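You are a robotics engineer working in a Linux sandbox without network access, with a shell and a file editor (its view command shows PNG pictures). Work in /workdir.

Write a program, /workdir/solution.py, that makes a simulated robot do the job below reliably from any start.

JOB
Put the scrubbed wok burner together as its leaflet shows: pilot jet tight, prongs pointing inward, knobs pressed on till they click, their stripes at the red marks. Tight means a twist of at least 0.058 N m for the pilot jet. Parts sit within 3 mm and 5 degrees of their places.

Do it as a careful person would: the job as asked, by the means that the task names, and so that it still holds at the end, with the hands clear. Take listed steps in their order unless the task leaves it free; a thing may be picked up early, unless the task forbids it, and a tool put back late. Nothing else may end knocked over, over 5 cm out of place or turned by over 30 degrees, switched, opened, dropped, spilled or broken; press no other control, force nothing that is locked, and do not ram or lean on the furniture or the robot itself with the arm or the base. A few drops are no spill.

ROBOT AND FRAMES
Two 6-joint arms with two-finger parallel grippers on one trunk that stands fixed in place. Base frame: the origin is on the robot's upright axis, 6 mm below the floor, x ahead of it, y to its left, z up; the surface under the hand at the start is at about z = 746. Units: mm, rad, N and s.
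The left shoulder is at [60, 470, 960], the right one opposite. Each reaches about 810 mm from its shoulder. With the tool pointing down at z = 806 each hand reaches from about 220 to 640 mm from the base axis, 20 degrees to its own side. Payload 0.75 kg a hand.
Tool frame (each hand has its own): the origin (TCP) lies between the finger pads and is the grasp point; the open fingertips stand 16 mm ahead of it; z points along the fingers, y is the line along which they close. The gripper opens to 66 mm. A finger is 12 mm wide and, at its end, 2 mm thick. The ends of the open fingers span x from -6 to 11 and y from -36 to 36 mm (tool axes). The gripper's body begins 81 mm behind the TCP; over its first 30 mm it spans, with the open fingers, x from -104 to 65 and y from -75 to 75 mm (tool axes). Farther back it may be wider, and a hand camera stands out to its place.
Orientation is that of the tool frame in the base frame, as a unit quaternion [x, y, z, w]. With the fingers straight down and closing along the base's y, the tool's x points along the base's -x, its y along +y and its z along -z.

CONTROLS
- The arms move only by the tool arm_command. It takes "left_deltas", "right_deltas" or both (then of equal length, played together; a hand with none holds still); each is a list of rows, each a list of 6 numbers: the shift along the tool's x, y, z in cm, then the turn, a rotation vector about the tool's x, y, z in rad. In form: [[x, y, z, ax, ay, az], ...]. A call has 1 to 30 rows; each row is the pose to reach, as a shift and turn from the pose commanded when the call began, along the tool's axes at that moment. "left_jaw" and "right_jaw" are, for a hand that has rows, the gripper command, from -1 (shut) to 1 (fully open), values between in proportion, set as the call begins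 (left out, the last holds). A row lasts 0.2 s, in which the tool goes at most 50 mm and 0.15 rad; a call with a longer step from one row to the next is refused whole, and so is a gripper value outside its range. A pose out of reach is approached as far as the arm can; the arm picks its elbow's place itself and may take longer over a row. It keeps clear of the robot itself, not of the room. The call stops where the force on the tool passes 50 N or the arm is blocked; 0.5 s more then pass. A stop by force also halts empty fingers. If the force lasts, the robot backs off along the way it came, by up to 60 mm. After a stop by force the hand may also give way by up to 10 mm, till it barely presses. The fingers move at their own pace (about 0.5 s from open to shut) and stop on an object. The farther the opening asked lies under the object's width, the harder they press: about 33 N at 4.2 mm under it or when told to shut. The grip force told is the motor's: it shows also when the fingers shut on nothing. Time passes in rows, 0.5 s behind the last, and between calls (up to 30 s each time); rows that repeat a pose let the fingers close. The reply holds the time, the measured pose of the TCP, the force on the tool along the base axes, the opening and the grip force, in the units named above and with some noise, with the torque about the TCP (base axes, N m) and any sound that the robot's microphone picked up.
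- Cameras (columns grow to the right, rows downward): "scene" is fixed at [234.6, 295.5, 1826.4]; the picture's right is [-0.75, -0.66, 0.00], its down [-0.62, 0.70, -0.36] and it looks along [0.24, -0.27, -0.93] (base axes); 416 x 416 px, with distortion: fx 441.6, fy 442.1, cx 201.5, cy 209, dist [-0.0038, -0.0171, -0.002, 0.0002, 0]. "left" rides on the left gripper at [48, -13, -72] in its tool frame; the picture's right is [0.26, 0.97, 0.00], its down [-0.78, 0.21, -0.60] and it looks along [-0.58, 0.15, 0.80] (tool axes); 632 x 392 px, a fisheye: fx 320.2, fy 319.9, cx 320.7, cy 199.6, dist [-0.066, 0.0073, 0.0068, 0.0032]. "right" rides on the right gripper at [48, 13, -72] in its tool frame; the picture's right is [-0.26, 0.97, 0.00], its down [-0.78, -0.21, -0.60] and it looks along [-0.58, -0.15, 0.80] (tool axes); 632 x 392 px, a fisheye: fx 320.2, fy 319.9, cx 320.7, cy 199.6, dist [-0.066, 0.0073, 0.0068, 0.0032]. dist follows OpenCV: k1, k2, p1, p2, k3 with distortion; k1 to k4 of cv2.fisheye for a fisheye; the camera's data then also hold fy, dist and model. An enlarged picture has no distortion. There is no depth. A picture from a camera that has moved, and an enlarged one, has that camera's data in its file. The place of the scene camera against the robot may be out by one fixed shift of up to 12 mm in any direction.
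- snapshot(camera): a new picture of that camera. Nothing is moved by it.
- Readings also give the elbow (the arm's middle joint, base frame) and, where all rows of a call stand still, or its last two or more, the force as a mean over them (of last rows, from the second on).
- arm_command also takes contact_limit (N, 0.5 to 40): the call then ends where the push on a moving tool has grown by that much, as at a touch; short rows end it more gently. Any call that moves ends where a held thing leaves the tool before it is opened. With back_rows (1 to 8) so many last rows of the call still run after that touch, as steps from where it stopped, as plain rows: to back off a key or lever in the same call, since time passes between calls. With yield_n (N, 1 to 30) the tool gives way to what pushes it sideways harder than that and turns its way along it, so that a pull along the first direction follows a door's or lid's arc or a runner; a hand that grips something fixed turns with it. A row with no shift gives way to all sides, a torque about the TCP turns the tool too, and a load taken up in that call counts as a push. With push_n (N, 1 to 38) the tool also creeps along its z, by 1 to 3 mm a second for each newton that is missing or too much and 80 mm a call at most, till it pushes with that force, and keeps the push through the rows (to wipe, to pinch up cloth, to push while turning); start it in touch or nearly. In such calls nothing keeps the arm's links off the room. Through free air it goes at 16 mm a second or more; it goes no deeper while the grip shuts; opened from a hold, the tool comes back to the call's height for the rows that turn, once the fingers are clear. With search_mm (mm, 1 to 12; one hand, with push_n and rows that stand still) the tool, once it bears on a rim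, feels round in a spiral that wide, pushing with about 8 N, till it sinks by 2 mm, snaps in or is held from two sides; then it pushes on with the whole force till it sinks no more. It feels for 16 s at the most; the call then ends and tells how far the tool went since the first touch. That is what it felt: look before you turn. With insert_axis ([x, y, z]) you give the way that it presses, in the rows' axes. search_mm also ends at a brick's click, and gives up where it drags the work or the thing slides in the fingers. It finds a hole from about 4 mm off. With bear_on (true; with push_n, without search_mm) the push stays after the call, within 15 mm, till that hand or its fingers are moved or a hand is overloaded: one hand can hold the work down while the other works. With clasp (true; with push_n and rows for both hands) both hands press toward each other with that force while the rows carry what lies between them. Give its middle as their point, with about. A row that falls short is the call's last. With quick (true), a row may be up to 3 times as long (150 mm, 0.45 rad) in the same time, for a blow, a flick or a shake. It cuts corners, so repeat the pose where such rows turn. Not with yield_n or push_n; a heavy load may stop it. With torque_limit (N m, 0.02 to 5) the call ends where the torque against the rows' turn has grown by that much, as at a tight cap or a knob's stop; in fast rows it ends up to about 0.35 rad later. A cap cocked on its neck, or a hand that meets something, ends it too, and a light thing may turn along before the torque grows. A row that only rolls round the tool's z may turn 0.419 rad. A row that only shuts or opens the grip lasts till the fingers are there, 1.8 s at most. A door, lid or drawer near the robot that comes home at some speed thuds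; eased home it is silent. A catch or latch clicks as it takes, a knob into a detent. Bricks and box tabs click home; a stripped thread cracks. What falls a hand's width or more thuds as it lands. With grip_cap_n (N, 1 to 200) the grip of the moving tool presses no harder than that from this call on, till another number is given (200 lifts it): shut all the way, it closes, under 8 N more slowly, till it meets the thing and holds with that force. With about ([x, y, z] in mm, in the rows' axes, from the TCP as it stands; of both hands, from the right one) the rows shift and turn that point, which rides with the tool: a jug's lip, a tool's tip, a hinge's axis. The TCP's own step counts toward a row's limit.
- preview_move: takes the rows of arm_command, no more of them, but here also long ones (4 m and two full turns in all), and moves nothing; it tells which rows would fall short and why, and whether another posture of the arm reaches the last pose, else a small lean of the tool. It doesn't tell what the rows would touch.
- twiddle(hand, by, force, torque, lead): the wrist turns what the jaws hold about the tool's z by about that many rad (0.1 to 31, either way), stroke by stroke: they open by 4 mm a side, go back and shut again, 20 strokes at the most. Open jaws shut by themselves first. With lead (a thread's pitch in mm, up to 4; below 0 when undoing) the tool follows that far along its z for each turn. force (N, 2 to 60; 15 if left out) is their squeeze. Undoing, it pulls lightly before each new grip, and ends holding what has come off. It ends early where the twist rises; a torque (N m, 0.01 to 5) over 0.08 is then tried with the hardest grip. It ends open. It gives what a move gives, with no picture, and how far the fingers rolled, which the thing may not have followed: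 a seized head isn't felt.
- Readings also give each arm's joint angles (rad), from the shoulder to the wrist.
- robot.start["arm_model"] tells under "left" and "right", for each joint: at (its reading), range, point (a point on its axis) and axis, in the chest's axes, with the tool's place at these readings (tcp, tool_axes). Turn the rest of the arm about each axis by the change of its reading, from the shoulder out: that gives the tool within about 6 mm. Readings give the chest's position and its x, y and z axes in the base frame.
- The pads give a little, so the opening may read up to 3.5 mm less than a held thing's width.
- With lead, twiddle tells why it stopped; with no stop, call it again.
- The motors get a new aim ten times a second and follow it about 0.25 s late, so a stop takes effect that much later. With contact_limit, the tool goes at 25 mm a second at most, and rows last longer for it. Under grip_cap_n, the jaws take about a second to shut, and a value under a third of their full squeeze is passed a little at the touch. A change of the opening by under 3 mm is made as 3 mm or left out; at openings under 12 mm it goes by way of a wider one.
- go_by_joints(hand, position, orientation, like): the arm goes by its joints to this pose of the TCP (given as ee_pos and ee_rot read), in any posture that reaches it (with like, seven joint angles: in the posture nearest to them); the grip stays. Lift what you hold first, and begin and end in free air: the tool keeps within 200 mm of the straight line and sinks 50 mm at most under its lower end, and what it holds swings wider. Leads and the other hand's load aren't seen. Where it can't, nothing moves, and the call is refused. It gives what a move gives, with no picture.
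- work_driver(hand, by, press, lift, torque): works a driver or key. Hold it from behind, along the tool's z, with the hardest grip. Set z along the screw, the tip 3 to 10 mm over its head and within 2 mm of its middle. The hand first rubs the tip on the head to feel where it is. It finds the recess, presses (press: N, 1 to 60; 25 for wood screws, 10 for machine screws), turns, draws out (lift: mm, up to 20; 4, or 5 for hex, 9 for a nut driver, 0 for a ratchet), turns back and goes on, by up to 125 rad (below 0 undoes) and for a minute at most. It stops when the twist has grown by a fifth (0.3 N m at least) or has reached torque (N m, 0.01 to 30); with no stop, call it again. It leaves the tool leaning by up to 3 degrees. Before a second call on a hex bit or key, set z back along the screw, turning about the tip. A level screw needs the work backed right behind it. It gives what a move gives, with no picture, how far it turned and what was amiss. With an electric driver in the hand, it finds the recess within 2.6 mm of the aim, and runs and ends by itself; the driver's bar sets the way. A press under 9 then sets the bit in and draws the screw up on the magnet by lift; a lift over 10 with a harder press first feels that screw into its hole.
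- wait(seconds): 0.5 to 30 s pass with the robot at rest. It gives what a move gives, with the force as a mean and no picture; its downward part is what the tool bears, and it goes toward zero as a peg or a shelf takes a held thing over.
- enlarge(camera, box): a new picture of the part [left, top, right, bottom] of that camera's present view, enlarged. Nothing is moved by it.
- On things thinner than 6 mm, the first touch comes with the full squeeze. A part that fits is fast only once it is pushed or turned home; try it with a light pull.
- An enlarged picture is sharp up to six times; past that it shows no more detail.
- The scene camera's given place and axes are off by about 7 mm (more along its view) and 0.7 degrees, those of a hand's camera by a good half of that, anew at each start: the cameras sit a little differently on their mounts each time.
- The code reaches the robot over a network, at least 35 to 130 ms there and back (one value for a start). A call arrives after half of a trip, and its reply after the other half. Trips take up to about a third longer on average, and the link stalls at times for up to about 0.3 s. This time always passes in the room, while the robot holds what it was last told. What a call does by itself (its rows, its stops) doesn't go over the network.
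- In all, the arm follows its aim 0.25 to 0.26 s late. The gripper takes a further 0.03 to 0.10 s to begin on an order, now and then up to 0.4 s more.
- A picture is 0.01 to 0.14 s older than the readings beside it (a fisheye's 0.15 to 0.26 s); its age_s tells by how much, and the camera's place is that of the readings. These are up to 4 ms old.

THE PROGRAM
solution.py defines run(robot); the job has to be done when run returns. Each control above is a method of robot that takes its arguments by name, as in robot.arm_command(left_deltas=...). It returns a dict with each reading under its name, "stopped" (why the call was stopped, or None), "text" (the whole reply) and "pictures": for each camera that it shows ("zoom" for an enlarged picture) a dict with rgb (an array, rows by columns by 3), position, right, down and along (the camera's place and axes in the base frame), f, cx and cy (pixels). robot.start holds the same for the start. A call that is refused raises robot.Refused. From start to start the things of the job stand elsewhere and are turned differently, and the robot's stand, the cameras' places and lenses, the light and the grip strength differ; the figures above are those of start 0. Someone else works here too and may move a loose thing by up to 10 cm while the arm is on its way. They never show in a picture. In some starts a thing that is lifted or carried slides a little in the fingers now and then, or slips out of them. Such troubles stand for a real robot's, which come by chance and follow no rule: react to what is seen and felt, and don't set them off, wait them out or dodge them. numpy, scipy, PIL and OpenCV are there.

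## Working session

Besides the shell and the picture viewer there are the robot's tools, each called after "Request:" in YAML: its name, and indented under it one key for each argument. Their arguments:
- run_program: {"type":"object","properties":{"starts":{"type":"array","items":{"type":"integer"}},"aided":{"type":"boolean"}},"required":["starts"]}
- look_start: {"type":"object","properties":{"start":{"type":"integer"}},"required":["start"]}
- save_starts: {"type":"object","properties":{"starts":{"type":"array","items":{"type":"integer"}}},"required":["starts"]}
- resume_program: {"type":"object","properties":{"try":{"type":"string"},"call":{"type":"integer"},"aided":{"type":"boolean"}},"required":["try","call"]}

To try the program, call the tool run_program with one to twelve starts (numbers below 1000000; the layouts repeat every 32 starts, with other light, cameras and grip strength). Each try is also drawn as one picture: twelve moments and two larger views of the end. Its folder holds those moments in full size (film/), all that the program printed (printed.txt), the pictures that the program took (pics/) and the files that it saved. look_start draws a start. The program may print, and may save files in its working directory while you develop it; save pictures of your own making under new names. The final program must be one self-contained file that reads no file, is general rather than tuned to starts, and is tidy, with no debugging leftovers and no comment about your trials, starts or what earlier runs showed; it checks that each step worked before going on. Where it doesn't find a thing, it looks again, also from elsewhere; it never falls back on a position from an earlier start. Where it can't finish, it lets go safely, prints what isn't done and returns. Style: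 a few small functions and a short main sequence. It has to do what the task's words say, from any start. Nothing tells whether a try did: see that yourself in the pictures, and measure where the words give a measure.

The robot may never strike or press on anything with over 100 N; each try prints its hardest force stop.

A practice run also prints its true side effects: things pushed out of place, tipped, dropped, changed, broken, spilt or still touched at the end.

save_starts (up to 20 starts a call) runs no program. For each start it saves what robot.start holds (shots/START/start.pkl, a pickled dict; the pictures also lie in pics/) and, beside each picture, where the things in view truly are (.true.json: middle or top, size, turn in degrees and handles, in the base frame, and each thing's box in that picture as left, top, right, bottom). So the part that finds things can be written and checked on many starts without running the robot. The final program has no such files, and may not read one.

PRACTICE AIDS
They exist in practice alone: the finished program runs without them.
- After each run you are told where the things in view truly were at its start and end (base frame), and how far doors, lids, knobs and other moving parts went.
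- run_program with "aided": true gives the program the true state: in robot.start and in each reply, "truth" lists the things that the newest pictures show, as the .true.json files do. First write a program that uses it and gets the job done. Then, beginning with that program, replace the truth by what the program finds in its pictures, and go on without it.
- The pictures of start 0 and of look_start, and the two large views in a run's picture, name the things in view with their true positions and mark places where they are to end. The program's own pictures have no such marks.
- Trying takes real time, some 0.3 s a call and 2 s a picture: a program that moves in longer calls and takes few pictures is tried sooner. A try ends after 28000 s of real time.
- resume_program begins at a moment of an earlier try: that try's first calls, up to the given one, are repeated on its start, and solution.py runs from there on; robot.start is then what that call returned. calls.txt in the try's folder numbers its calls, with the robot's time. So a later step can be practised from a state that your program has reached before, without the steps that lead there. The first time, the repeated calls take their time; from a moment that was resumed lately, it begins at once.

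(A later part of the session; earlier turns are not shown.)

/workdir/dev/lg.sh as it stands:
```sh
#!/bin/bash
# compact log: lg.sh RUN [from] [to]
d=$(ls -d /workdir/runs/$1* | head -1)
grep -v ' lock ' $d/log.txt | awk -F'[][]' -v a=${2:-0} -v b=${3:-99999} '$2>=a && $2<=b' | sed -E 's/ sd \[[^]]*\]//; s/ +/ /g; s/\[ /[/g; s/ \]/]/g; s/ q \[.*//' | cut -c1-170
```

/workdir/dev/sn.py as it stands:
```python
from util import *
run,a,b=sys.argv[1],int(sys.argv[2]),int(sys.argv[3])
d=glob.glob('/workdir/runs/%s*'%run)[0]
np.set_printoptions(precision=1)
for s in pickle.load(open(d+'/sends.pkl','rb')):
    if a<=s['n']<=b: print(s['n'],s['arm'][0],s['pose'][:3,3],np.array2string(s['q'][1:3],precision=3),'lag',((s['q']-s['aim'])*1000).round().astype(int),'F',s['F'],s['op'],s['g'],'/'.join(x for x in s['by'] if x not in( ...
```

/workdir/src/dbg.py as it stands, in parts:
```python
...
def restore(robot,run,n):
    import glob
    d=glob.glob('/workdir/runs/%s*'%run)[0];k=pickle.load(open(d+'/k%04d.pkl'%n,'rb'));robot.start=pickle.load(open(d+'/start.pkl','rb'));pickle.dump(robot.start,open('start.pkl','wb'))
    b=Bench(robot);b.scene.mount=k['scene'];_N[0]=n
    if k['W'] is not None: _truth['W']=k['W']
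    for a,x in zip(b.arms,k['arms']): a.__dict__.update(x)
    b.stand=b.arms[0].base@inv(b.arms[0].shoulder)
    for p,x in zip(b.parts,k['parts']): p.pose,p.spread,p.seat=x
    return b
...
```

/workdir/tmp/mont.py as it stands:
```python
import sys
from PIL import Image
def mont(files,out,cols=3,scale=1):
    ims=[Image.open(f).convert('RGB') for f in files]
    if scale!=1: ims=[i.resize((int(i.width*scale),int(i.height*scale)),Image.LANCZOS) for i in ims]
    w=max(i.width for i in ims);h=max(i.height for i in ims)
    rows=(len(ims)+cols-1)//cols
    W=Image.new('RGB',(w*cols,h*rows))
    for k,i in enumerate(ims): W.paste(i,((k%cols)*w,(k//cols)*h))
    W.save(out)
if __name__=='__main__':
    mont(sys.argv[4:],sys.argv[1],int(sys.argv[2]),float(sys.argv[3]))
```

Request:
run_program:
  starts: [1,5,7,12]
  aided: true

```text
start 1: the program crashed; ended at 865 s after 564 calls; force stops 0; side effects: none; picture: runs/031_start1/film.png
truly, at the start (base frame, mm): inner burner middle [506.0, -155.0, 777.0], turned -92.0 degrees; flame crown middle [651.0, -164.0, 769.0], turned 26.0 degrees; burner ring middle [656.0, -299.0, 774.0], turned 84.0 degrees; flame ring middle [512.0, -280.0, 765.0], turned -92.0 degrees; wind guard middle [586.0, 264.0, 780.0], turned 170.0 degrees; wok prong middle [448.0, 347.0, 798.0], turned -92.0 degrees; wok prong middle [446.0, 295.0, 798.0], turned -92.0 degrees; wok prong middle [445.0, 243.0, 798.0], turned -92.0 degrees; wok prong middle [443.0, 191.0, 798.0], turned -92.0 degrees; pilot jet middle [396.0, -173.0, 765.0], turned 48.0 degrees; gas knob middle [405.0, -238.0, 772.0], turned -106.0 degrees; gas knob middle [342.0, -279.0, 760.0], turned 120.0 degrees; wok burner body middle [548.0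, 9.0, 789.0], turned -92.0 degrees; burner board middle [555.0, 9.0, 758.0], turned -92.0 degrees
truly, at the end (base frame, mm): inner burner middle [584.0, 6.0, 825.0], turned -109.0 degrees; flame crown middle [652.0, -164.0, 769.0], turned 26.0 degrees; burner ring middle [657.0, -300.0, 774.0], turned 84.0 degrees; flame ring middle [512.0, -280.0, 765.0], turned -92.0 degrees; wind guard middle [586.0, 264.0, 780.0], turned 170.0 degrees; wok prong middle [448.0, 347.0, 798.0], turned -92.0 degrees; wok prong middle [446.0, 295.0, 798.0], turned -92.0 degrees; wok prong middle [445.0, 243.0, 798.0], turned -92.0 degrees; wok prong middle [443.0, 191.0, 798.0], turned -92.0 degrees; pilot jet middle [488.0, 24.0, 825.0], turned 164.0 degrees; gas knob middle [405.0, -238.0, 772.0], turned -106.0 degrees; gas knob middle [342.0, -279.0, 760.0], turned 120.0 degrees
real 1276 s {'go_by_joints': 3, 'arm_command': 925, 'enlarge': 158, 'snapshot': 31}
Traceback (most recent call last):
  File "solution.py", line 1342, in run
    try: main(_R(robot))
         ~~~~^^^^^^^^^^^
  File "solution.py", line 1347, in main
    say('STEP',kind.name);install(b,kind,seat);keep(b)
                          ~~~~~~~^^^^^^^^^^^^^
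  File "solution.py", line 1232, in install
    raise Mishap(f"the {kind.name} cannot be put in")
<run_path>.Mishap: the inner burner cannot be put in

start 5: the program crashed; ended at 1972 s after 775 calls; force stops 0; side effects: none; picture: runs/031_start5/film.png
truly, at the start (base frame, mm): inner burner middle [461.0, -169.0, 765.0], turned 94.0 degrees; flame crown middle [620.0, -133.0, 757.0], turned 2.0 degrees; burner ring middle [692.0, -296.0, 762.0], turned 34.0 degrees; flame ring middle [506.0, -262.0, 753.0], turned -88.0 degrees; wind guard middle [566.0, 290.0, 768.0], turned -45.0 degrees; wok prong middle [407.0, 360.0, 786.0], turned -88.0 degrees; wok prong middle [408.0, 308.0, 786.0], turned -88.0 degrees; wok prong middle [410.0, 257.0, 786.0], turned -88.0 degrees; wok prong middle [411.0, 205.0, 786.0], turned -88.0 degrees; pilot jet middle [313.0, -37.0, 741.0], turned 169.0 degrees; gas knob middle [316.0, -232.0, 748.0], turned 66.0 degrees; gas knob middle [380.0, -271.0, 760.0], turned -71.0 degrees; wok burner body middle [526.0, 29.0, 777.0], turned -88.0 degrees; burner board middle [533.0, 29.0, 746.0], turned -88.0 degrees
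truly, at the end (base frame, mm): inner burner middle [464.0, -172.0, 765.0], turned 94.0 degrees; flame crown middle [622.0, -136.0, 757.0], turned 2.0 degrees; burner ring middle [694.0, -299.0, 762.0], turned 34.0 degrees; flame ring middle [508.0, -265.0, 753.0], turned -88.0 degrees; wind guard middle [568.0, 287.0, 768.0], turned -45.0 degrees; wok prong middle [409.0, 358.0, 786.0], turned -88.0 degrees; wok prong middle [410.0, 306.0, 786.0], turned -88.0 degrees; wok prong middle [411.0, 254.0, 786.0], turned -88.0 degrees; wok prong middle [413.0, 202.0, 786.0], turned -88.0 degrees; pilot jet middle [480.0, 26.0, 813.0], turned -179.0 degrees; gas knob middle [316.0, -232.0, 748.0], turned 66.0 degrees; gas knob middle [382.0, -274.0, 760.0], turned -71.0 degrees; wok burner body middle [527.0, 27.0, 777.0], turned -89.0 degrees; burner board middle [535.0, 26.0, 746.0], turned -88.0 degrees; wok burner leaflet middle [807.0, 36.0, 866.0], turned -88.0 degrees
real 3399 s {'go_by_joints': 3, 'arm_command': 3277, 'enlarge': 32, 'snapshot': 17}
Traceback (most recent call last):
  File "solution.py", line 1342, in run
    try: main(_R(robot))
         ~~~~^^^^^^^^^^^
  File "solution.py", line 1347, in main
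    say('STEP',kind.name);install(b,kind,seat);keep(b)
                          ~~~~~~~^^^^^^^^^^^^^
  File "solution.py", line 1232, in install
    raise Mishap(f"the {kind.name} cannot be put in")
<run_path>.Mishap: the pilot jet cannot be put in

start 7: the program crashed; ended at 2093 s after 1006 calls; force stops 0; side effects: none; picture: runs/031_start7/film.png
truly, at the start (base frame, mm): inner burner middle [505.0, -157.0, 772.0], turned -102.0 degrees; flame crown middle [605.0, -143.0, 763.0], turned 130.0 degrees; burner ring middle [742.0, -242.0, 768.0], turned -165.0 degrees; flame ring middle [559.0, -254.0, 760.0], turned -85.0 degrees; wind guard middle [617.0, 294.0, 775.0], turned -85.0 degrees; wok prong middle [420.0, 361.0, 793.0], turned -85.0 degrees; wok prong middle [425.0, 309.0, 793.0], turned -85.0 degrees; wok prong middle [430.0, 258.0, 793.0], turned -85.0 degrees; wok prong middle [435.0, 206.0, 793.0], turned -85.0 degrees; pilot jet middle [389.0, -139.0, 747.0], turned -165.0 degrees; gas knob middle [429.0, -212.0, 767.0], turned -2.0 degrees; gas knob middle [403.0, -293.0, 755.0], turned -38.0 degrees; wok burner body middle [560.0, 38.0, 783.0], turned -85.0 degrees; burner board middle [568.0, 38.0, 753.0], turned -85.0 degrees
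truly, at the end (base frame, mm): inner burner middle [577.0, 40.0, 817.0], turned -2.0 degrees; flame crown middle [577.0, 40.0, 840.0], turned 41.0 degrees; burner ring middle [577.0, 38.0, 813.0], turned -73.0 degrees; flame ring middle [577.0, 38.0, 831.0], turned -171.0 degrees; wind guard middle [578.0, 38.0, 820.0], turned 177.0 degrees; wok prong middle [469.0, -89.0, 803.0], turned 100.0 degrees; wok prong middle [640.0, -13.0, 837.0], turned 48.0 degrees; wok prong middle [513.0, 92.0, 838.0], turned -130.0 degrees; wok prong middle [631.0, 102.0, 838.0], turned 140.0 degrees; pilot jet middle [513.0, 33.0, 820.0], turned 114.0 degrees; gas knob middle [429.0, -213.0, 767.0], turned -2.0 degrees; gas knob middle [403.0, -293.0, 755.0], turned -38.0 degrees; folded staff t-shirt middle [279.0, 806.0, 769.0], turned -84.0 degrees; folded staff t-shirt middle [274.0, 799.0, 750.0], turned -86.0 degrees; staff t-shirt middle [468.0, 564.0, 783.0], its own corners (two of the hem, then the upper outer ends) [[375.0, 547.0, 744.0], [477.0, 584.0, 741.0], [400.0, 428.0, 751.0], [394.0, 617.0, 741.0]], the middle of its top edge [582.0, 542.0, 745.0], 12% lying open
real 3164 s {'go_by_joints': 5, 'arm_command': 1829, 'enlarge': 399, 'snapshot': 89}
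Traceback (most recent call last):
  File "solution.py", line 1342, in run
    try: main(_R(robot))
         ~~~~^^^^^^^^^^^
  File "solution.py", line 1347, in main
    say('STEP',kind.name);install(b,kind,seat);keep(b)
                          ~~~~~~~^^^^^^^^^^^^^
  File "solution.py", line 1232, in install
    raise Mishap(f"the {kind.name} cannot be put in")
<run_path>.Mishap: the wok prong cannot be put in

start 12: the program crashed; ended at 2810 s after 1079 calls; force stops 0; side effects: none; picture: runs/031_start12/film.png
truly, at the start (base frame, mm): inner burner middle [490.0, -103.0, 774.0], turned -93.0 degrees; flame crown middle [568.0, -124.0, 765.0], turned 97.0 degrees; burner ring middle [646.0, -270.0, 770.0], turned -139.0 degrees; flame ring middle [494.0, -228.0, 762.0], turned -93.0 degrees; wind guard middle [626.0, 306.0, 777.0], turned -93.0 degrees; wok prong middle [440.0, 400.0, 795.0], turned -93.0 degrees; wok prong middle [438.0, 348.0, 795.0], turned -93.0 degrees; wok prong middle [435.0, 296.0, 795.0], turned -93.0 degrees; wok prong middle [433.0, 244.0, 795.0], turned -93.0 degrees; pilot jet middle [330.0, -36.0, 749.0], turned -3.0 degrees; gas knob middle [397.0, -169.0, 769.0], turned -93.0 degrees; gas knob middle [388.0, -290.0, 769.0], turned -132.0 degrees; wok burner body middle [535.0, 60.0, 785.0], turned -93.0 degrees; burner board middle [542.0, 60.0, 755.0], turned -93.0 degrees
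truly, at the end (base frame, mm): inner burner middle [552.0, 61.0, 819.0], turned -154.0 degrees; flame crown middle [552.0, 61.0, 842.0], turned -73.0 degrees; burner ring middle [553.0, 58.0, 815.0], turned -49.0 degrees; flame ring middle [551.0, 59.0, 833.0], turned 155.0 degrees; wind guard middle [552.0, 60.0, 822.0], turned 154.0 degrees; wok prong middle [701.0, 76.0, 760.0], turned -67.0 degrees; wok prong middle [438.0, 348.0, 795.0], turned -93.0 degrees; wok prong middle [436.0, 296.0, 795.0], turned -93.0 degrees; wok prong middle [614.0, 116.0, 840.0], turned 131.0 degrees; pilot jet middle [489.0, 63.0, 822.0], turned 99.0 degrees; gas knob middle [397.0, -169.0, 769.0], turned -93.0 degrees; gas knob middle [389.0, -290.0, 769.0], turned -132.0 degrees
real 4466 s {'go_by_joints': 3, 'arm_command': 1915, 'enlarge': 870, 'snapshot': 85}
Traceback (most recent call last):
  File "solution.py", line 1342, in run
    try: main(_R(robot))
         ~~~~^^^^^^^^^^^
  File "solution.py", line 1347, in main
    say('STEP',kind.name);install(b,kind,seat);keep(b)
                          ~~~~~~~^^^^^^^^^^^^^
  File "solution.py", line 1232, in install
    raise Mishap(f"the {kind.name} cannot be put in")
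<run_path>.Mishap: the wok prong cannot be put in
```

```bash
cd /workdir; dev/lg.sh 031_start1/ 68 330 | cut -c1-150
```

```text
grep: /workdir/runs/031_start1/calls.txt/log.txt: Not a directory
```

```bash
cd /workdir; dev/lg.sh 031_start1 68 330 | cut -c1-150
```

```text
[68] lower n=4 False F 1.0/-0.4 [-0.1 -0.1 0.7] [0.1 -0.2 -0.]
[70] jaws n=1 0 11.8 33.1
[72] track pilot jet 0.72 moved [-1. -1.1 -0.4 8. 11.2 0.3] at [-176. -202. -25.4] t90.2 truth[0.7 -0.2 1.5] t91
[72] place pilot jet right slant 66 up w 14 op 11.8 cost 5.8 last [-64. -0. 6.] time 123.7 real 181
[77] track pilot jet 0.59 moved [0.3 0.7 0.9 -0. -0.2 -1.2] at [-63.9 -0.2 24.5] t0.0 truth[-0.6 -0.4 0.5] t1
[80] lower n=2 False F -0.2/-0.7 [0.4 0.3 -1.2] [-0.8 0.2 -1.3]
[82] feel n=2 True F 0.5 [-64.4 -0.4 6.3]
[83] lower n=1 True F 2.4/-0.7 [0. -0.4 3.2] [-0.4 -0.5 -0.9]
[85] track pilot jet 0.64 moved [-0.3 -0.1 0.4 0. 0.1 -2.3] at [-64.3 -0.5 6.6] t0.8 truth[-0. -0.3 -0.6] t0
[85] insert n=9 True [0.6 0.6 0.8 0.]
[88] track pilot jet 0.56 moved [0.6 -0.3 -1.3 -0.4 3.1 -2.7] at [-64.5 -0.4 4.7] t3.1 truth[-1.1 -0.3 1.3] t0
[88] seated n=0 True [0.6 -1.3 3.1 0.]
[101] lower n=8 False F 0.1/2.0 [-0.4 -0.1 -6.9] [0.2 0.1 -0.5]
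[102] jaws n=1 0 13.6 33.4
[104] jaws n=1 26 25.4 0.0
[104] twist -0.01
[106] jaws n=1 0 13.6 32.7
[108] jaws n=1 26 25.7 0.1
[108] twist 0.02
[110] jaws n=1 0 13.9 32.9
[112] jaws n=1 26 25.7 0.0
[112] twist 0.09
[114] jaws n=1 0 13.0 33.0
[116] jaws n=1 26 26.0 0.1
[116] twist 0.12
[118] jaws n=1 0 13.3 33.0
[120] jaws n=1 26 26.0 0.0
[120] twist 0.03
[122] jaws n=1 0 12.7 33.3
[124] jaws n=1 26 26.0 0.1
[124] twist 0.07
[126] jaws n=1 0 11.8 33.1
[128] jaws n=1 26 26.0 0.1
[128] twist 0.13
[130] jaws n=1 0 11.8 33.1
[132] jaws n=1 26 26.0 0.0
[132] twist 0.09
[134] jaws n=1 0 11.8 32.8
[136] jaws n=1 26 25.7 0.7
[136] twist 0.04
[138] jaws n=1 0 10.8 33.2
[140] jaws n=1 26 26.4 1.1
[140] twist 0.14
[142] jaws n=1 0 9.6 33.4
[144] jaws n=1 26 27.0 3.7
[144] twist 0.34
[146] KEPT
[146] STEP inner burner
[151] track inner burner 0.80 moved [0.4 -0.3 -0.2 0.3 0.2 0.5] at [-54.5 -165.5 -44.9] t0.2 truth[0.8 0.2 -0.1] t0
[151] seated n=0 False [174.3 -44.9 0.2 0.]
[151] pick inner burner right slant 40 up w 42 op 66.0 cost 1.8 last [0. -0. 0.] time 322.8 real 546
[154] track inner burner 0.67 moved [0.1 -0.2 0. -0.1 0.3 -0.1] at [-54.5 -165.8 -44.9] t0.1 truth[0.7 0.4 -0.1] t0
[161] lower n=5 False F 1.3/1.1 [0.2 -0.7 0.6] [-0.3 -0.1 -0.1]
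[163] jaws n=1 0 40.6 32.7
[165] track inner burner 0.66 moved [-0.4 0.3 -0. 1. 0.4 -1.3] at [-56.3 -166.7 -36.1] t0.8 truth[0.4 -0.6 0.1] t0
[165] place inner burner right slant 39 up w 42 op 40.6 cost 1.8 last [0. -0. 0.] time 337.9 real 563
[168] track inner burner 0.52 moved [-0. -0.2 0.6 0.5 0.3 0.1] at [0.2 -1.6 28.4] t0.3 truth[0.3 0.2 -1.4] t2
[174] lower n=5 False F 2.5/-0.2 [0.9 -0.6 -1.2] [0.2 0.3 -0.3]
[177] feel n=3 False F 9.1 [3. 4.1 18.1]
[179] track inner burner 0.54 moved [-0.4 -0.8 -0. -0.9 0.6 -0.2] at [2.2 3.1 18.2] t1.0 truth[0.1 -0.1 -0.2] t0
[179] insert n=12 False [3.8 18.2 1. 0.]
[181] track inner burner 0.53 moved [-0.1 -0.4 0.2 0.3 -0.2 -0.1] at [0.2 -2.5 31.] t0.4 truth[0.3 -0. -1.] t2
[186] lower n=4 False F 0.6/-0.5 [0.3 -0.2 -0.6] [0.2 0.1 -0.3]
[188] feel n=2 False F 4.6 [1.3 1.9 18.9]
[190] track inner burner 0.54 moved [-0. -0. -0. -0.3 -0. 0.2] at [0.7 1.3 19.] t0.7 truth[-0.2 0.6 0.] t1
[190] insert n=11 False [1.4 19. 0.7 0.]
[192] track inner burner 0.53 moved [0. -0.2 0.4 0.4 0. 0.1] at [-0.7 -1.1 31.2] t0.4 truth[0.1 0.7 -0.2] t2
[195] track inner burner 0.67 moved [0.3 0.3 -0.5 -0.9 -0.1 -0.5] at [-0.4 -1.1 30.7] t0.9 truth[-0.2 0.4 0.3] t2
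[199] lower n=3 False F 1.8/0.5 [0. -0.6 -0.8] [-0.4 0.3 -0.4]
[202] feel n=3 False F 7.8 [2.2 3.1 18.4]
[204] track inner burner 0.55 moved [-0.3 -0.1 0.1 0.2 0.4 -0.6] at [1.6 3.1 18.4] t0.9 truth[0.7 -0.1 -0.4] t0
[205] track inner burner 0.71 moved [0.1 0.2 -0.3 -0.7 -0.1 0.] at [1.8 3. 18.1] t0.2 truth[0.6 -0.2 -0.1] t0
[205] insert n=15 False [3.5 18.1 0.2 0.]
[207] track inner burner 0.51 moved [-0.1 -0.4 0.7 1.2 -0.1 -0.5] at [-1.4 -1.2 30.2] t1.0 truth[-0.1 0.1 -1.2] t1
[208] track inner burner 0.70 moved [0.1 0.3 -0.8 -1.1 -0.1 0.] at [-1.3 -1.2 29.4] t0.2 truth[-0.2 -0.3 -0.4] t1
[212] lower n=3 False F 0.7/-1.1 [0. -0.9 -1.] [-0.6 0.1 0.3]
[214] feel n=2 False F 6.8 [1.1 -0.2 18.1]
[216] track inner burner 0.53 moved [-0.1 -0.1 0.2 0.6 0.3 0.4] at [1.5 0.4 18.6] t0.9 truth[-0. 0.6 -0.6] t0
[217] track inner burner 0.73 moved [0.1 0.2 -0.4 -0.6 -0.1 -0.1] at [1.6 0.4 18.2] t0.2 truth[-0.1 0.4 0.8] t0
[217] insert n=12 False [1.7 18.2 0.2 0.]
[219] track inner burner 0.53 moved [-0.1 -0.3 0.6 1.1 0.1 0.4] at [0.2 -2. 31.8] t0.6 truth[0.3 -0.2 0.2] t1
[220] track inner burner 0.67 moved [0.3 0.2 -0.3 -1.1 -0.1 -0.3] at [0.6 -2.2 31.4] t0.5 truth[-0. 0.6 0.6] t1
[225] lower n=4 False F 0.6/0.6 [0.2 0.1 -0.5] [-0.2 0.1 -0.1]
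[228] feel n=3 False F 8.5 [4.8 2.9 17.8]
[230] track inner burner 0.53 moved [-0.5 -0.3 0.3 -0.4 1.1 -0.2] at [3.9 2.6 18.2] t1.1 truth[0.4 -0.5 -0.2] t1
[231] track inner burner 0.71 moved [0.1 0.1 -0.3 -0.9 -0.1 -0.2] at [4. 2.4 17.9] t0.3 truth[0.3 0.4 0.1] t1
[231] insert n=14 False [4.6 17.9 0.3 0.]
[233] track inner burner 0.53 moved [-0.2 -0.2 0.4 1. -0.2 -0.5] at [-2.6 -0.9 30.] t0.7 truth[-0. -0.5 -0.] t1
[234] track inner burner 0.70 moved [0.1 0.2 -0.5 -0.9 0.1 -0.1] at [-2.5 -1. 29.5] t0.7 truth[-0.1 -0.6 0.5] t1
[238] lower n=3 False F -1.3/-1.3 [-0.9 -0.2 -0.] [0. 0.1 0.1]
[240] feel n=2 False F 5.6 [0.1 2.5 17.6]
[242] track inner burner 0.54 moved [-0.1 -0.2 0.3 0.6 -0.1 -0.] at [0.4 2.3 18.1] t1.2 truth[0.2 -0.3 -0.1] t0
[243] track inner burner 0.71 moved [0.1 0.1 -0.2 -0.8 0.1 -0.1] at [0.4 2.2 17.9] t0.4 truth[0.1 -0.4 0.1] t0
[243] insert n=12 False [2.2 17.9 0.4 0.]
[245] track inner burner 0.53 moved [-0.2 -0.1 0.4 1.1 0.4 -0.4] at [-0.6 -0.9 29.5] t0.8 truth[0.9 -0.3 -0.5] t1
[246] track inner burner 0.69 moved [0.2 0.1 -0.3 -0.9 -0.1 0.1] at [-0.4 -1.1 29.2] t0.7 truth[0.7 -0.4 -0.2] t1
[251] lower n=4 False F 0.0/-1.5 [0.7 -0.5 -1.5] [0.1 0. -0.2]
[252] feel n=1 False F 4.4 [2.2 2. 17.7]
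[254] track inner burner 0.53 moved [-0.2 -0.2 0.3 0.5 0.2 -0.1] at [1.5 2.4 18.2] t1.5 truth[-0. -0.2 -0.2] t0
[255] track inner burner 0.73 moved [0.1 0.1 -0.3 -0.8 -0. -0.2] at [1.6 2.2 17.9] t0.7 truth[-0.1 -0.3 0.1] t0
[255] insert n=12 False [2.8 17.9 0.7 0.]
[255] MISHAP the inner burner does not go in
[260] lower n=2 True F 9.7/3.8 [2.1 1.3 200.] [0.9 -0.6 -0.2]
[264] track inner burner 0.11 moved [0.3 -0.1 0.3 -0.2 -0.1 0.] at [1.9 2.1 18.2] t0.5 truth[16.7 -3.7 -15.2] t98
[274] search inner burner 0.55 [-417.1 -167.8 75.2] t94 truth[415.7 165.5 -50.8] t98
[277] track inner burner 0.12 moved [0.5 -9.4 -1.4 -0.3 -4.7 -1.7] at [-416.6 -176.6 72.2] t89.1 truth[415.2 174.9 -49.5] t98
[284] search inner burner 0.29 [-417.1 -167.3 75.2] t94 truth[415.7 165. -50.8] t98
[285] search inner burner 0.48 [-222.1 -26. -40.5] t82 truth[220.8 24.2 60.7] t98
[286] search inner burner 0.25 [-222.3 -58.4 -40.1] t83 truth[221.1 56.7 60.5] t98
[287] search inner burner 0.40 [11.2 -616.9 -15.5] t129 truth[7.3 599.6 51.1] t98
[288] search inner burner 0.60 [39.6 -71.2 19.] t87 truth[-36. 56.2 2.8] t98
[291] track inner burner 0.29 moved [-0.8 5.6 -2.6 -3.6 3.1 -0.9] at [38.6 -65.3 18.] t91.2 truth[-35.2 50.5 5.4] t98
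[298] search inner burner 0.55 [-416.8 -177.8 75.2] t94 truth[415.4 175.5 -50.9] t98
[298] MISHAP the inner burner is not to be found
[305] track inner burner 0.11 moved [0.6 -0.3 0. -0.1 -5. -1.6] at [-416.2 -177.5 73.5] t88.8 truth[414.8 175.8 -50.9] t98
[312] search inner burner 0.29 [-417.1 -166.6 75.1] t94 truth[415.7 164.3 -50.8] t98
[313] search inner burner 0.26 [-222.1 -16.2 -40.6] t82 truth[220.8 14.5 60.8] t98
[314] search inner burner 0.25 [-222.4 -60.9 -40.1] t83 truth[221.2 59.3 60.6] t98
[315] search inner burner 0.40 [11.4 -616.9 -15.6] t129 truth[7.2 599.6 51.1] t98
[316] search inner burner 0.60 [39.6 -71.1 19.] t87 truth[-36. 56.2 2.8] t98
[319] track inner burner 0.29 moved [1.5 7.1 -2.6 1.6 -3.7 7.1] at [43. -65.8 15.1] t82.9 truth[-37.4 49.1 5.4] t98
[326] search inner burner 0.55 [-417.1 -167.7 75.2] t94 truth[415.7 165.4 -50.8] t98
[329] track inner burner 0.11 moved [0.9 -8.6 -1.1 -0.2 -4.7 -2.3] at [-416.2 -175.6 72.4] t89.1 truth[414.8 174.1 -49.7] t98
```

```bash
cd /workdir && grep ' lock ' runs/031_start1/log.txt | head -12 | cut -c1-100; cd dev; python sn.py 031_start1 90 146 | cut -c1-130; python ../tmp/mont.py /tmp/m.png 3 0.6 ../runs/031_start1/o0088.jpg ../runs/031_start1/o0168.jpg ../runs/031_start1/o0195.jpg
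```

```text
[77]   lock 0.78 [-0.3 -0.7 -0.8  0.   0.1  0.3] sd [0.1 0.2 0.3]
[85]   lock 0.75 [-0.4 -0.7 -0.6  0.   0.2  0.1] sd [0.1 0.2 0.2]
[88]   lock 0.67 [-0.7 -0.8 -0.9 -0.1  0.2  0.1] sd [0.2 0.3 0.4]
[168]   lock 0.12 [-1.5  1.  -0.1  0.1  0.2 -0. ] sd [0.4 0.4 0.3]
[179]   lock 0.12 [-1.1  0.6  0.1  0.   0.2  0.2] sd [0.4 0.4 0.3]
[181]   lock 0.12 [-0.3  0.9 -0.1 -0.   0.1 -0.5] sd [0.4 0.4 0.4]
[190]   lock 0.12 [ 0.4  0.8  0.1 -0.1  0.1 -0.6] sd [0.4 0.4 0.3]
[192]   lock 0.11 [-0.7  0.7  0.2  0.1  0.   0.1] sd [0.4 0.4 0.3]
[195]   lock 0.08 [-0.7  0.7 -0.5  0.2  0.2  0.1] sd [0.3 0.3 0.4]
[204]   lock 0.12 [-1.3  0.7 -0.1  0.1  0.1  0.1] sd [0.4 0.4 0.3]
[205]   lock 0.08 [ 0.1  0.1  0.1 -0.  -0.  -0.2] sd [0.2 0.3 0.4]
[207]   lock 0.12 [ 0.8  0.3 -0.5 -0.   0.1 -0.4] sd [0.4 0.4 0.4]
90 r [-218.6  -45.7  -17.8] [0.923 1.322] lag [ -7   5   4   5   4 -14] F [0.4, -0.7, 1.1] 30.0 0.0 pick/tare/nudge
91 r [-221.   -45.2  -26.6] [0.94  1.323] lag [ -3   4   5 -12   0   7] F [-1.2, -1.1, 1.8] 30.0 0.0 pick/lower/nudge
92 r [-221.6  -43.8  -31.2] [0.953 1.318] lag [-3  6 15  0  8  0] F [-2.3, -2.3, 1.7] 30.0 0.0 pick/lower/nudge
93 r [-219.6  -43.2  -31.8] [0.955 1.318] lag [ 2  1 15 10  2 -9] F [-1.0, -1.6, 1.4] 30.0 0.1 pick/lower/nudge
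94 r [-219.6  -45.1  -34.9] [0.96  1.316] lag [ 2  1 14 -1 -5  1] F [-0.9, -2.6, 1.0] 30.0 0.1 pick/lower/nudge
95 r [-220.2  -46.2  -38.5] [0.966 1.316] lag [  2   2  14 -20   4  16] F [-1.5, -2.7, 0.9] 30.0 0.0 pick/lower/nudge
96 r [-221.5  -44.4  -38.4] [0.969 1.314] lag [-3  5 13 -7  9  1] F [-0.5, -2.1, 2.0] 30.0 0.0 pick/lower/nudge
97 r [-222.3  -44.7  -39.4] [0.969 1.316] lag [-4  5  6 -7  0  6] F [-1.2, -1.1, 3.7] 30.0 0.0 deliver/pick/ease
98 r [-226.6  -43.3  -39.8] [0.97  1.314] lag [ 3  6  4 -8  6  6] F [-0.8, 0.4, 2.0] 13.8 33.0 deliver/pick/jaws
99 r [-226.9  -45.   -26.7] [0.939 1.32 ] lag [-3 36  6  1 -2 -4] F [1.5, 2.6, -3.1] 13.8 32.6 deliver/pick/lift
102 r [-70.7   4.8 156. ] [1.061 0.767] lag [-5  6 18 12 -5  1] F [-1.5, -5.9, -0.3] 13.8 33.2 deliver/place/travel
103 r [-76.2  -1.9  52.1] [1.219 0.77 ] lag [ 0  3 20  2 -1  8] F [-1.2, -2.8, 1.1] 13.5 32.9 deliver/place/travel
105 r [-76.6  -1.4  49.6] [1.221 0.773] lag [ 0  4 23  2 -1  7] F [-1.2, -1.0, 1.5] 13.5 33.4 insert/tare/nudge
106 r [-75.9  -3.7  44.3] [1.232 0.771] lag [ 0  5 24  0 -6 14] F [-1.6, -4.7, 0.3] 13.5 33.5 insert/lower/nudge
107 r [-75.7  -3.9  42.5] [1.234 0.773] lag [ 0  1 27  0  3 11] F [-2.5, -3.8, 0.5] 13.5 33.6 insert/lower/nudge
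108 r [-75.8  -3.7  37.9] [1.244 0.768] lag [-1  6 22  3  6  9] F [-3.0, -5.3, 0.8] 13.5 32.9 insert/lower/nudge
109 r [-74.9  -1.6  33.2] [1.261 0.748] lag [ -2  13   4  17   5 -12] F [-2.0, -6.3, 0.9] 13.5 33.4 insert/feel/nudge
110 r [-74.7  -2.3  30.8] [1.262 0.757] lag [-2  4 17  5  2 -3] F [-5.4, -8.8, 3.1] 13.5 32.6 insert/feel/nudge
111 r [-74.6  -2.2  30.7] [1.263 0.757] lag [-2  0 17  6  3 -7] F [-7.3, -9.7, 6.2] 13.5 32.9 insert/lower/nudge
112 r [-74.6  -2.2  30.7] [1.263 0.757] lag [ 0  4 23  2 -1  7] F [-5.9, -7.3, 5.4] 13.5 32.8 place/<genexpr>/insert/ease
114 r [-74.7   0.3  31.6] [1.265 0.749] lag [-2  9  9  7 -4 -3] F [1.0, 1.4, 0.5] 23.7 0.0 deliver/place/let_go
115 r [-76.4  -0.2  66.3] [1.189 0.774] lag [ -2  31  18   1 -13   6] F [3.1, 5.6, -3.2] 23.7 0.1 place/let_go/reach
117 r [-276.7 -558.9  210.4] [-0.365  2.047] lag [16 16 -1 -8 -6  5] F [2.1, 0.0, 0.8] 65.7 0.0 tighten/travel/park/travel
118 r [-277.4 -559.7  207.4] [-0.356  2.051] lag [ 4  1  3 -1 -5  5] F [0.3, -1.1, 0.2] 65.7 0.0 tighten/travel/park/travel
119 l [-67.9  -1.3  74.9] [1.037 0.69 ] lag [-4 -9 41 -6 -6  1] F [-4.4, 4.4, 0.0] 30.0 0.2 tighten/travel
120 l [-63.1   1.9  75.1] [1.045 0.675] lag [ 0 -1 26 -4 -7  1] F [-4.0, 2.9, 1.4] 30.0 0.1 tighten/travel
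121 l [-62.6   2.6  73.6] [1.047 0.677] lag [ 1  0 11 -3  1  6] F [-0.4, 0.5, 1.9] 30.0 0.0 tighten/tare/nudge
122 l [-63.8  -2.5  63.2] [1.063 0.682] lag [ 1  7 -1  4  6  2] F [1.5, -0.4, 1.6] 30.0 0.1 tighten/lower/nudge
123 l [-62.5   1.6  53.9] [1.067 0.705] lag [ 1  2  7 -8  1  7] F [0.8, -1.0, 1.1] 30.0 0.0 tighten/lower/nudge
124 l [-64.    0.8  45.9] [1.073 0.719] lag [ 6  0 10 -4  2  3] F [0.8, -1.0, 1.6] 30.0 0.0 tighten/lower/nudge
125 l [-64.5   1.7  36.6] [1.089 0.721] lag [ 4 10  5 -5 13  2] F [-3.2, 4.0, 0.8] 30.0 0.0 tighten/lower/nudge
126 l [-62.3  -1.7  36.7] [1.092 0.717] lag [ 2 13  2 -2  7 -4] F [0.4, -0.9, 0.8] 30.0 0.0 tighten/lower/nudge
127 l [-62.9  -0.3  36.4] [1.089 0.724] lag [ 1 10  8 -1 -9 -2] F [1.0, -1.8, -0.1] 30.0 0.2 tighten/lower/nudge
128 l [-65.2   0.9  35.6] [1.091 0.721] lag [ 1 11  4 -1  5  3] F [-2.0, 1.2, 1.0] 30.0 0.0 tighten/lower/nudge
129 l [-63.4  -0.2  35.3] [1.091 0.723] lag [ 1 11  6 -9  8  1] F [-0.7, 1.2, 1.4] 30.0 0.0 tighten/lower/nudge
130 l [-62.6  -0.7  35.2] [1.091 0.724] lag [ 0 11  8 -4  1  0] F [-3.5, 3.1, 0.0] 13.8 33.2 tighten/jaws
131 l [-64.5  -2.   34.9] [1.133 0.643] lag [-5  9 14  6 -5 -3] F [-4.7, 3.2, -0.6] 13.5 32.5 tighten
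132 l [-62.1  -0.6  35.2] [1.137 0.635] lag [ 0 13  5  3 -1 -1] F [1.4, -1.7, 1.1] 25.5 0.1 tighten/jaws
133 l [-63.1   0.3  35.2] [1.089 0.728] lag [  2   5  22  -3 -10   3] F [-4.5, 3.8, -0.8] 25.5 0.1 tighten
134 l [-63.6  -0.6  35.5] [1.09  0.724] lag [ 1  6 18 -3 -7 -2] F [-3.2, 4.2, 0.4] 13.5 33.4 tighten/jaws
135 l [-64.3  -1.2  34.7] [1.135 0.639] lag [-4 11  9  7  1 -3] F [-5.3, 5.8, 0.5] 13.5 33.4 tighten
136 l [-63.9  -1.   34.8] [1.135 0.639] lag [-3 11 10  7  0  1] F [-1.3, 1.7, 1.6] 26.4 0.0 tighten/jaws
137 l [-63.6  -0.6  35.6] [1.093 0.719] lag [ 0  9 13  0 -1 -1] F [-3.6, 4.4, -0.3] 26.4 0.0 tighten
138 l [-63.5  -0.6  35.7] [1.093 0.718] lag [ 0  9 12 -1  0 -1] F [-1.9, 1.7, 0.7] 13.2 32.9 tighten/jaws
139 l [-64.2  -1.3  34.9] [1.132 0.645] lag [-4  8 16  8 -6  2] F [-4.1, 3.3, -1.2] 13.2 33.0 tighten
140 l [-64.   -0.5  35. ] [1.131 0.646] lag [-1  8 17  2 -4  3] F [-4.2, 3.4, 0.0] 26.4 0.1 tighten/jaws
141 l [-63.9   0.5  35.6] [1.087 0.729] lag [ 2  3 23 -4 -7  3] F [-4.2, 3.7, 0.3] 26.4 0.1 tighten
142 l [-64.1  -0.5  36.1] [1.09  0.723] lag [-1  6 17 -1 -2  1] F [-3.7, 4.5, 0.3] 12.9 33.0 tighten/jaws
143 l [-64.1  -0.6  35.2] [1.13  0.648] lag [-3  6 18  6 -6  0] F [-6.4, 4.3, -0.2] 12.9 33.2 tighten
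144 l [-63.9   0.1  34.6] [1.132 0.646] lag [ 0  8 17  2 -3  0] F [-4.8, 4.0, -0.3] 25.8 0.0 tighten/jaws
145 l [-63.7  -0.9  36.3] [1.095 0.711] lag [ 1 11  4 -7  8  6] F [-3.7, 5.2, -0.2] 25.8 0.0 tighten
146 l [-63.6  -0.8  36.3] [1.095 0.711] lag [ 1 11  4 -7  7  6] F [-2.1, 2.3, 0.5] 12.9 32.8 tighten/jaws
```

View /tmp/m.png

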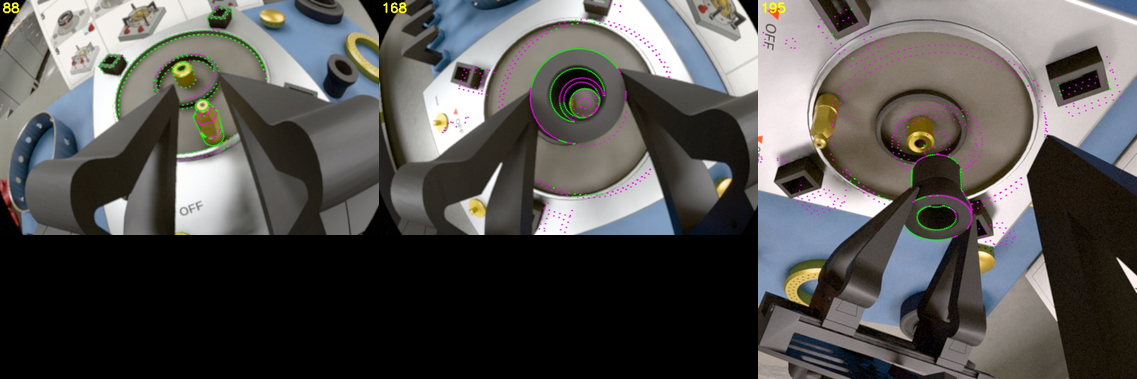

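```bash
cd /workdir/dev && sed -i "s#glob.glob('/workdir/runs/%s\*'%run)\[0\]#sorted(glob.glob('/workdir/runs/%s*'%run))[0]#" sn.py util.py ../src/dbg.py && python sn.py 031_start1 99 146 | cut -c1-110; ./lg.sh 031_start5 60 260 | grep -v jaws | cut -c1-150 | awk '/twist/{printf "%s ",$3;next}{print}'
```

```text
99 l [-66.1  -1.2  32.2] [1.25  0.552] lag [-1 15  4  0  3 -6] F [0.9, 0.0, 1.6] 30.1 0.0 tighten/lower/nudge
100 l [-69.6  -0.5  27. ] [1.247 0.567] lag [  4  13  19  -1 -13  -8] F [2.4, -3.5, -1.1] 30.1 0.1 tighten/low
101 l [-67.9  -1.   28.1] [1.25  0.562] lag [ 3 16 14 -7 -1  5] F [0.0, 1.3, 0.1] 30.1 0.0 tighten/lower/nudge
102 l [-67.9  -1.3  28.3] [1.25  0.563] lag [ 2 15 15 -6 -3  1] F [-0.6, 0.2, -0.2] 13.6 33.4 tighten/jaws
103 l [-64.6   5.5  27.8] [1.285 0.489] lag [-4 10 28  9 -9  6] F [-4.6, 3.1, -0.5] 13.6 32.9 tighten
104 l [-63.9   4.9  29.3] [1.294 0.465] lag [-4 20  4 11  6  0] F [-5.4, 4.5, 0.4] 25.4 0.0 tighten/jaws
105 l [-69.   -0.5  33.4] [1.24  0.563] lag [ 1  4 27  2 -7 -1] F [-4.3, 6.8, 0.6] 25.4 0.2 tighten
106 l [-68.8   0.5  33.3] [1.242 0.558] lag [ 3  5 22 -2 -1  2] F [-4.2, 4.8, 4.0] 13.6 32.7 tighten/jaws
107 l [-64.9   4.3  32.3] [1.277 0.491] lag [-4  3 30  2 -8  0] F [-8.3, 5.7, 1.6] 13.6 32.8 tighten
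108 l [-64.1   4.5  33. ] [1.282 0.48 ] lag [-3  7 19  3 -1 -1] F [-6.5, 4.3, 1.5] 25.7 0.1 tighten/jaws
109 l [-68.6  -0.7  33.2] [1.241 0.561] lag [ 3  5 24 -1 -8  1] F [-1.5, 4.3, 1.8] 25.7 0.1 tighten
110 l [-68.2   0.6  33.3] [1.24  0.562] lag [ 4  4 26  0 -6 -4] F [-3.9, 5.9, 3.9] 13.9 32.9 tighten/jaws
111 l [-64.6   4.9  32.5] [1.284 0.477] lag [-3  9 16  6  4 -1] F [-8.6, 6.1, 1.1] 12.7 32.8 tighten
112 l [-64.    4.9  32.9] [1.284 0.474] lag [-3 10 14  5  4 -1] F [-5.6, 3.5, 0.4] 25.7 0.0 tighten/jaws
113 l [-68.8  -1.3  33.1] [1.242 0.559] lag [ 1  6 23  1 -8  1] F [-3.1, 6.0, 1.0] 25.7 0.2 tighten
114 l [-68.1   0.6  32.8] [1.243 0.558] lag [ 4  7 22  0 -3  3] F [-2.4, 1.2, 3.8] 13.0 33.0 tighten/jaws
115 l [-65.4   3.8  32. ] [1.286 0.474] lag [-5 11 13  5  4 -6] F [-8.5, 7.6, 2.2] 13.0 33.0 tighten
116 l [-63.8   4.1  33.3] [1.288 0.466] lag [-4 13  6  6  7 -5] F [-3.3, 2.5, 1.3] 26.0 0.1 tighten/jaws
117 l [-68.9  -0.9  33.3] [1.243 0.556] lag [ 2  7 20 -1 -4 -4] F [-4.4, 5.9, 1.3] 26.0 0.0 tighten
118 l [-68.    1.6  33. ] [1.246 0.551] lag [ 5  9 14 -4  7  4] F [-4.6, 6.4, 2.8] 13.3 33.0 tighten/jaws
119 l [-66.8   2.4  32.5] [1.28  0.485] lag [-8  5 25  2 -3  2] F [-8.9, 5.7, 1.9] 12.1 33.1 tighten
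120 l [-63.7   5.   33.2] [1.282 0.479] lag [-2  7 18  4  0 -1] F [-6.4, 3.7, 0.5] 26.0 0.0 tighten/jaws
121 l [-68.6  -0.4  33. ] [1.243 0.557] lag [ 2  7 20 -1 -4 -2] F [-4.1, 6.7, 0.0] 26.0 0.1 tighten
122 l [-67.6   2.   32.9] [1.247 0.549] lag [ 6 10 13 -4  8  2] F [-3.8, 5.1, 4.5] 12.7 33.3 tighten/jaws
123 l [-67.2   3.6  31.8] [1.289 0.468] lag [ -7  15   7   7  16 -14] F [-12.0, 9.3, 1.8] 13.0 33.1 tighten
124 l [-63.4   5.   32. ] [1.285 0.475] lag [-3 10 14  8  0 -3] F [-3.8, 1.9, 0.4] 26.0 0.1 tighten/jaws
125 l [-68.5  -0.8  32.9] [1.247 0.55 ] lag [ 2 11 14 -1  0  2] F [-3.5, 7.2, 0.7] 26.0 0.0 tighten
126 l [-66.1   3.4  32.8] [1.247 0.549] lag [ 9 11 13 -4  7  7] F [-3.2, 5.4, 3.1] 11.8 33.1 tighten/jaws
127 l [-69.2   1.9  31.8] [1.286 0.474] lag [-11  11  13   7  12  -4] F [-12.7, 8.9, 2.3] 11.8 32.9 tighten
128 l [-63.    6.1  32.4] [1.283 0.478] lag [ 0  9 17  5  1  3] F [-3.5, 2.2, 2.1] 26.0 0.1 tighten/jaws
129 l [-69.1  -0.4  32.8] [1.236 0.571] lag [  2   0  35   0 -15  -3] F [-3.4, 6.6, 0.2] 26.0 0.0 tighten
130 l [-67.    4.6  32.4] [1.238 0.569] lag [ 9  1 33 -1 -2  2] F [-5.4, 7.1, 4.8] 11.8 33.1 tighten/jaws
131 l [-69.8   2.5  31.5] [1.273 0.501] lag [-11  -2  41   2  -5   1] F [-10.9, 7.8, 0.9] 11.8 33.1 tighten
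132 l [-63.8   6.8  32.8] [1.276 0.492] lag [ 0  1 31  2 -3  6] F [-6.7, 3.9, 0.9] 26.0 0.0 tighten/jaws
133 l [-69.2  -0.4  33.6] [1.241 0.559] lag [ 1  5 23 -1 -3  2] F [-3.5, 6.2, 0.8] 26.0 0.1 tighten
134 l [-65.3   5.4  33.1] [1.242 0.559] lag [11  6 22 -1  4  3] F [-4.0, 6.0, 4.3] 11.8 32.8 tighten/jaws
135 l [-72.9  -2.2  32.7] [1.275 0.497] lag [-18   0  36  -4  -5   1] F [-9.2, 6.0, 0.8] 10.5 32.6 tighten
136 l [-65.9   2.7  33.7] [1.279 0.482] lag [-7  5 22  3 -2  0] F [-5.9, 2.6, 0.8] 25.7 0.7 tighten/jaws
137 l [-66.4   1.7  33. ] [1.241 0.563] lag [  7   4  27   2 -10  -1] F [-2.1, 3.4, 0.3] 25.7 0.2 tighten
138 l [-63.4   7.5  32.6] [1.245 0.554] lag [16  9 18 -2  7  2] F [-2.9, 6.6, 3.7] 10.8 33.2 tighten/jaws
139 l [-77.8  -5.2  32.3] [1.275 0.496] lag [-27   1  35  -3   3 -14] F [-14.6, 8.7, 2.6] 9.0 32.7 tighten
140 l [-68.4   1.5  32.6] [1.284 0.476] lag [-11   9  16   4   7  -1] F [-9.3, 4.9, 1.3] 26.4 1.1 tighten/jaws
141 l [-64.    4.5  33.2] [1.243 0.559] lag [12  6 23  3 -5  4] F [-3.8, 7.6, 0.7] 26.4 0.2 tighten
142 l [-62.1  11.3  31.7] [1.247 0.554] lag [20 10 18 -1 16 12] F [-4.9, 8.7, 2.7] 9.6 33.4 tighten/jaws
143 l [-85.6 -11.8  33.4] [1.278 0.489] lag [-41   3  28  -6  15 -17] F [-17.0, 10.6, 4.1] 0.0 29.2 tighten
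144 l [-73.7  -3.8  33.5] [1.283 0.476] lag [-21   9  16   0   9 -10] F [-4.2, 2.1, 1.2] 27.0 3.7 tighten/jaws
145 l [-71.7  -0.8  31.9] [1.281 0.483] lag [ 2  5 23  0 -8  7] F [2.6, -1.9, 0.6] 36.9 0.0 tighten/let_go
146 l [-72.5   0.7  71.2] [1.235 0.442] lag [-1 37 25 -3 -2  9] F [0.1, -0.6, -3.0] 36.9 0.3 tighten/let_go/re
[60] track pilot jet 0.78 moved [0. -0.4 -1.1 -1.4 -1.4 0.1] at [-212. -62. -52.1] t90.6 truth[-1.1 -0.7 3.3] t90
[70] lower n=8 False F 1.5/1.0 [-0.6 -0.7 -0.7] [-0.1 0. 0.1]
[74] track pilot jet 0.60 moved [-0.3 -0.9 0.2 0.8 0.6 0.3] at [-215.8 -63.5 -3.8] t89.7 truth[0.7 -0.1 2.6] t90
[74] place pilot jet left slant 59 up w 14 op 11.9 cost 3.7 last [-64. 0. 6.] time 125.0 real 171
[78] track pilot jet 0.56 moved [0.9 -1.2 1.3 0. -2.9 0.3] at [-61.9 -0.6 27.7] t3.1 truth[0.4 -0.8 -0.7] t2
[83] lower n=3 False F 0.6/0.6 [-0.6 0.5 0.2] [0.7 0.4 0.6]
[85] feel n=2 False F 5.8 [-63.3 -1. 11.9]
[87] track pilot jet 0.58 moved [-0.4 0.1 0.2 0.4 0.8 -0.4] at [-64. -0.6 12.] t1.0 truth[0.3 -0.5 -0.] t1
[87] insert n=10 False [0.6 6. 1. 0.]
[89] track pilot jet 0.58 moved [0.5 -0.3 0.4 -0.7 -0.9 2.3] at [-63.7 -0.5 29.8] t1.0 truth[0.3 -0.2 -0.8] t1
[97] lower n=7 False F 1.1/1.1 [0.8 -0.3 -0.4] [1. 0.5 1.2]
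[100] feel n=3 True F 11.0 [-63.6 0.1 7.2]
[101] lower n=1 True F 14.2/1.1 [0.6 0. 4.2] [0.4 -0. 2.2]
[103] track pilot jet 0.56 moved [-0.9 0.1 -0.3 -1.2 -1.2 -1.6] at [-64. 0. 7.] t1.7 truth[-0. -0.6 -1.] t0
[103] insert n=16 True [0. 1. 1.7 0.]
[106] track pilot jet 0.55 moved [0.2 0. -1.1 0.6 -0.1 1.1] at [-63.8 0.3 4.9] t0.7 truth[-0.7 -0.4 1.1] t0
[106] seated n=0 True [0.3 -1.1 0.7 0.]
[115] lower n=6 False F 1.3/0.3 [0.9 -0.7 -0.5] [-0.4 -0.2 -0.1]
-0.03 0.10 0.02 -0.01 0.09 -0.08 0.04 0.09 0.13 -0.01 0.03 0.02 0.02 0.00 0.02 0.02 0.04 -0.09 0.07 -0.02 [195] MISHAP the pilot jet does not get tight
[202] track pilot jet 0.71 moved [-0. 0.1 -1.2 -0.3 -0. 0.5] at [-63.8 0.3 3.7] t0.4 truth[0.3 -0.5 -0.7] t0
[202] seated n=0 True [0.4 -2.3 0.4 0.]
[210] lower n=5 False F 1.0/1.1 [-0.1 0.3 0.2] [-0. 0.3 0.3]
0.00 -0.06 -0.06 0.02 0.00 -0.05 0.02 -0.02 0.03 0.00 0.04 -0.01 
```

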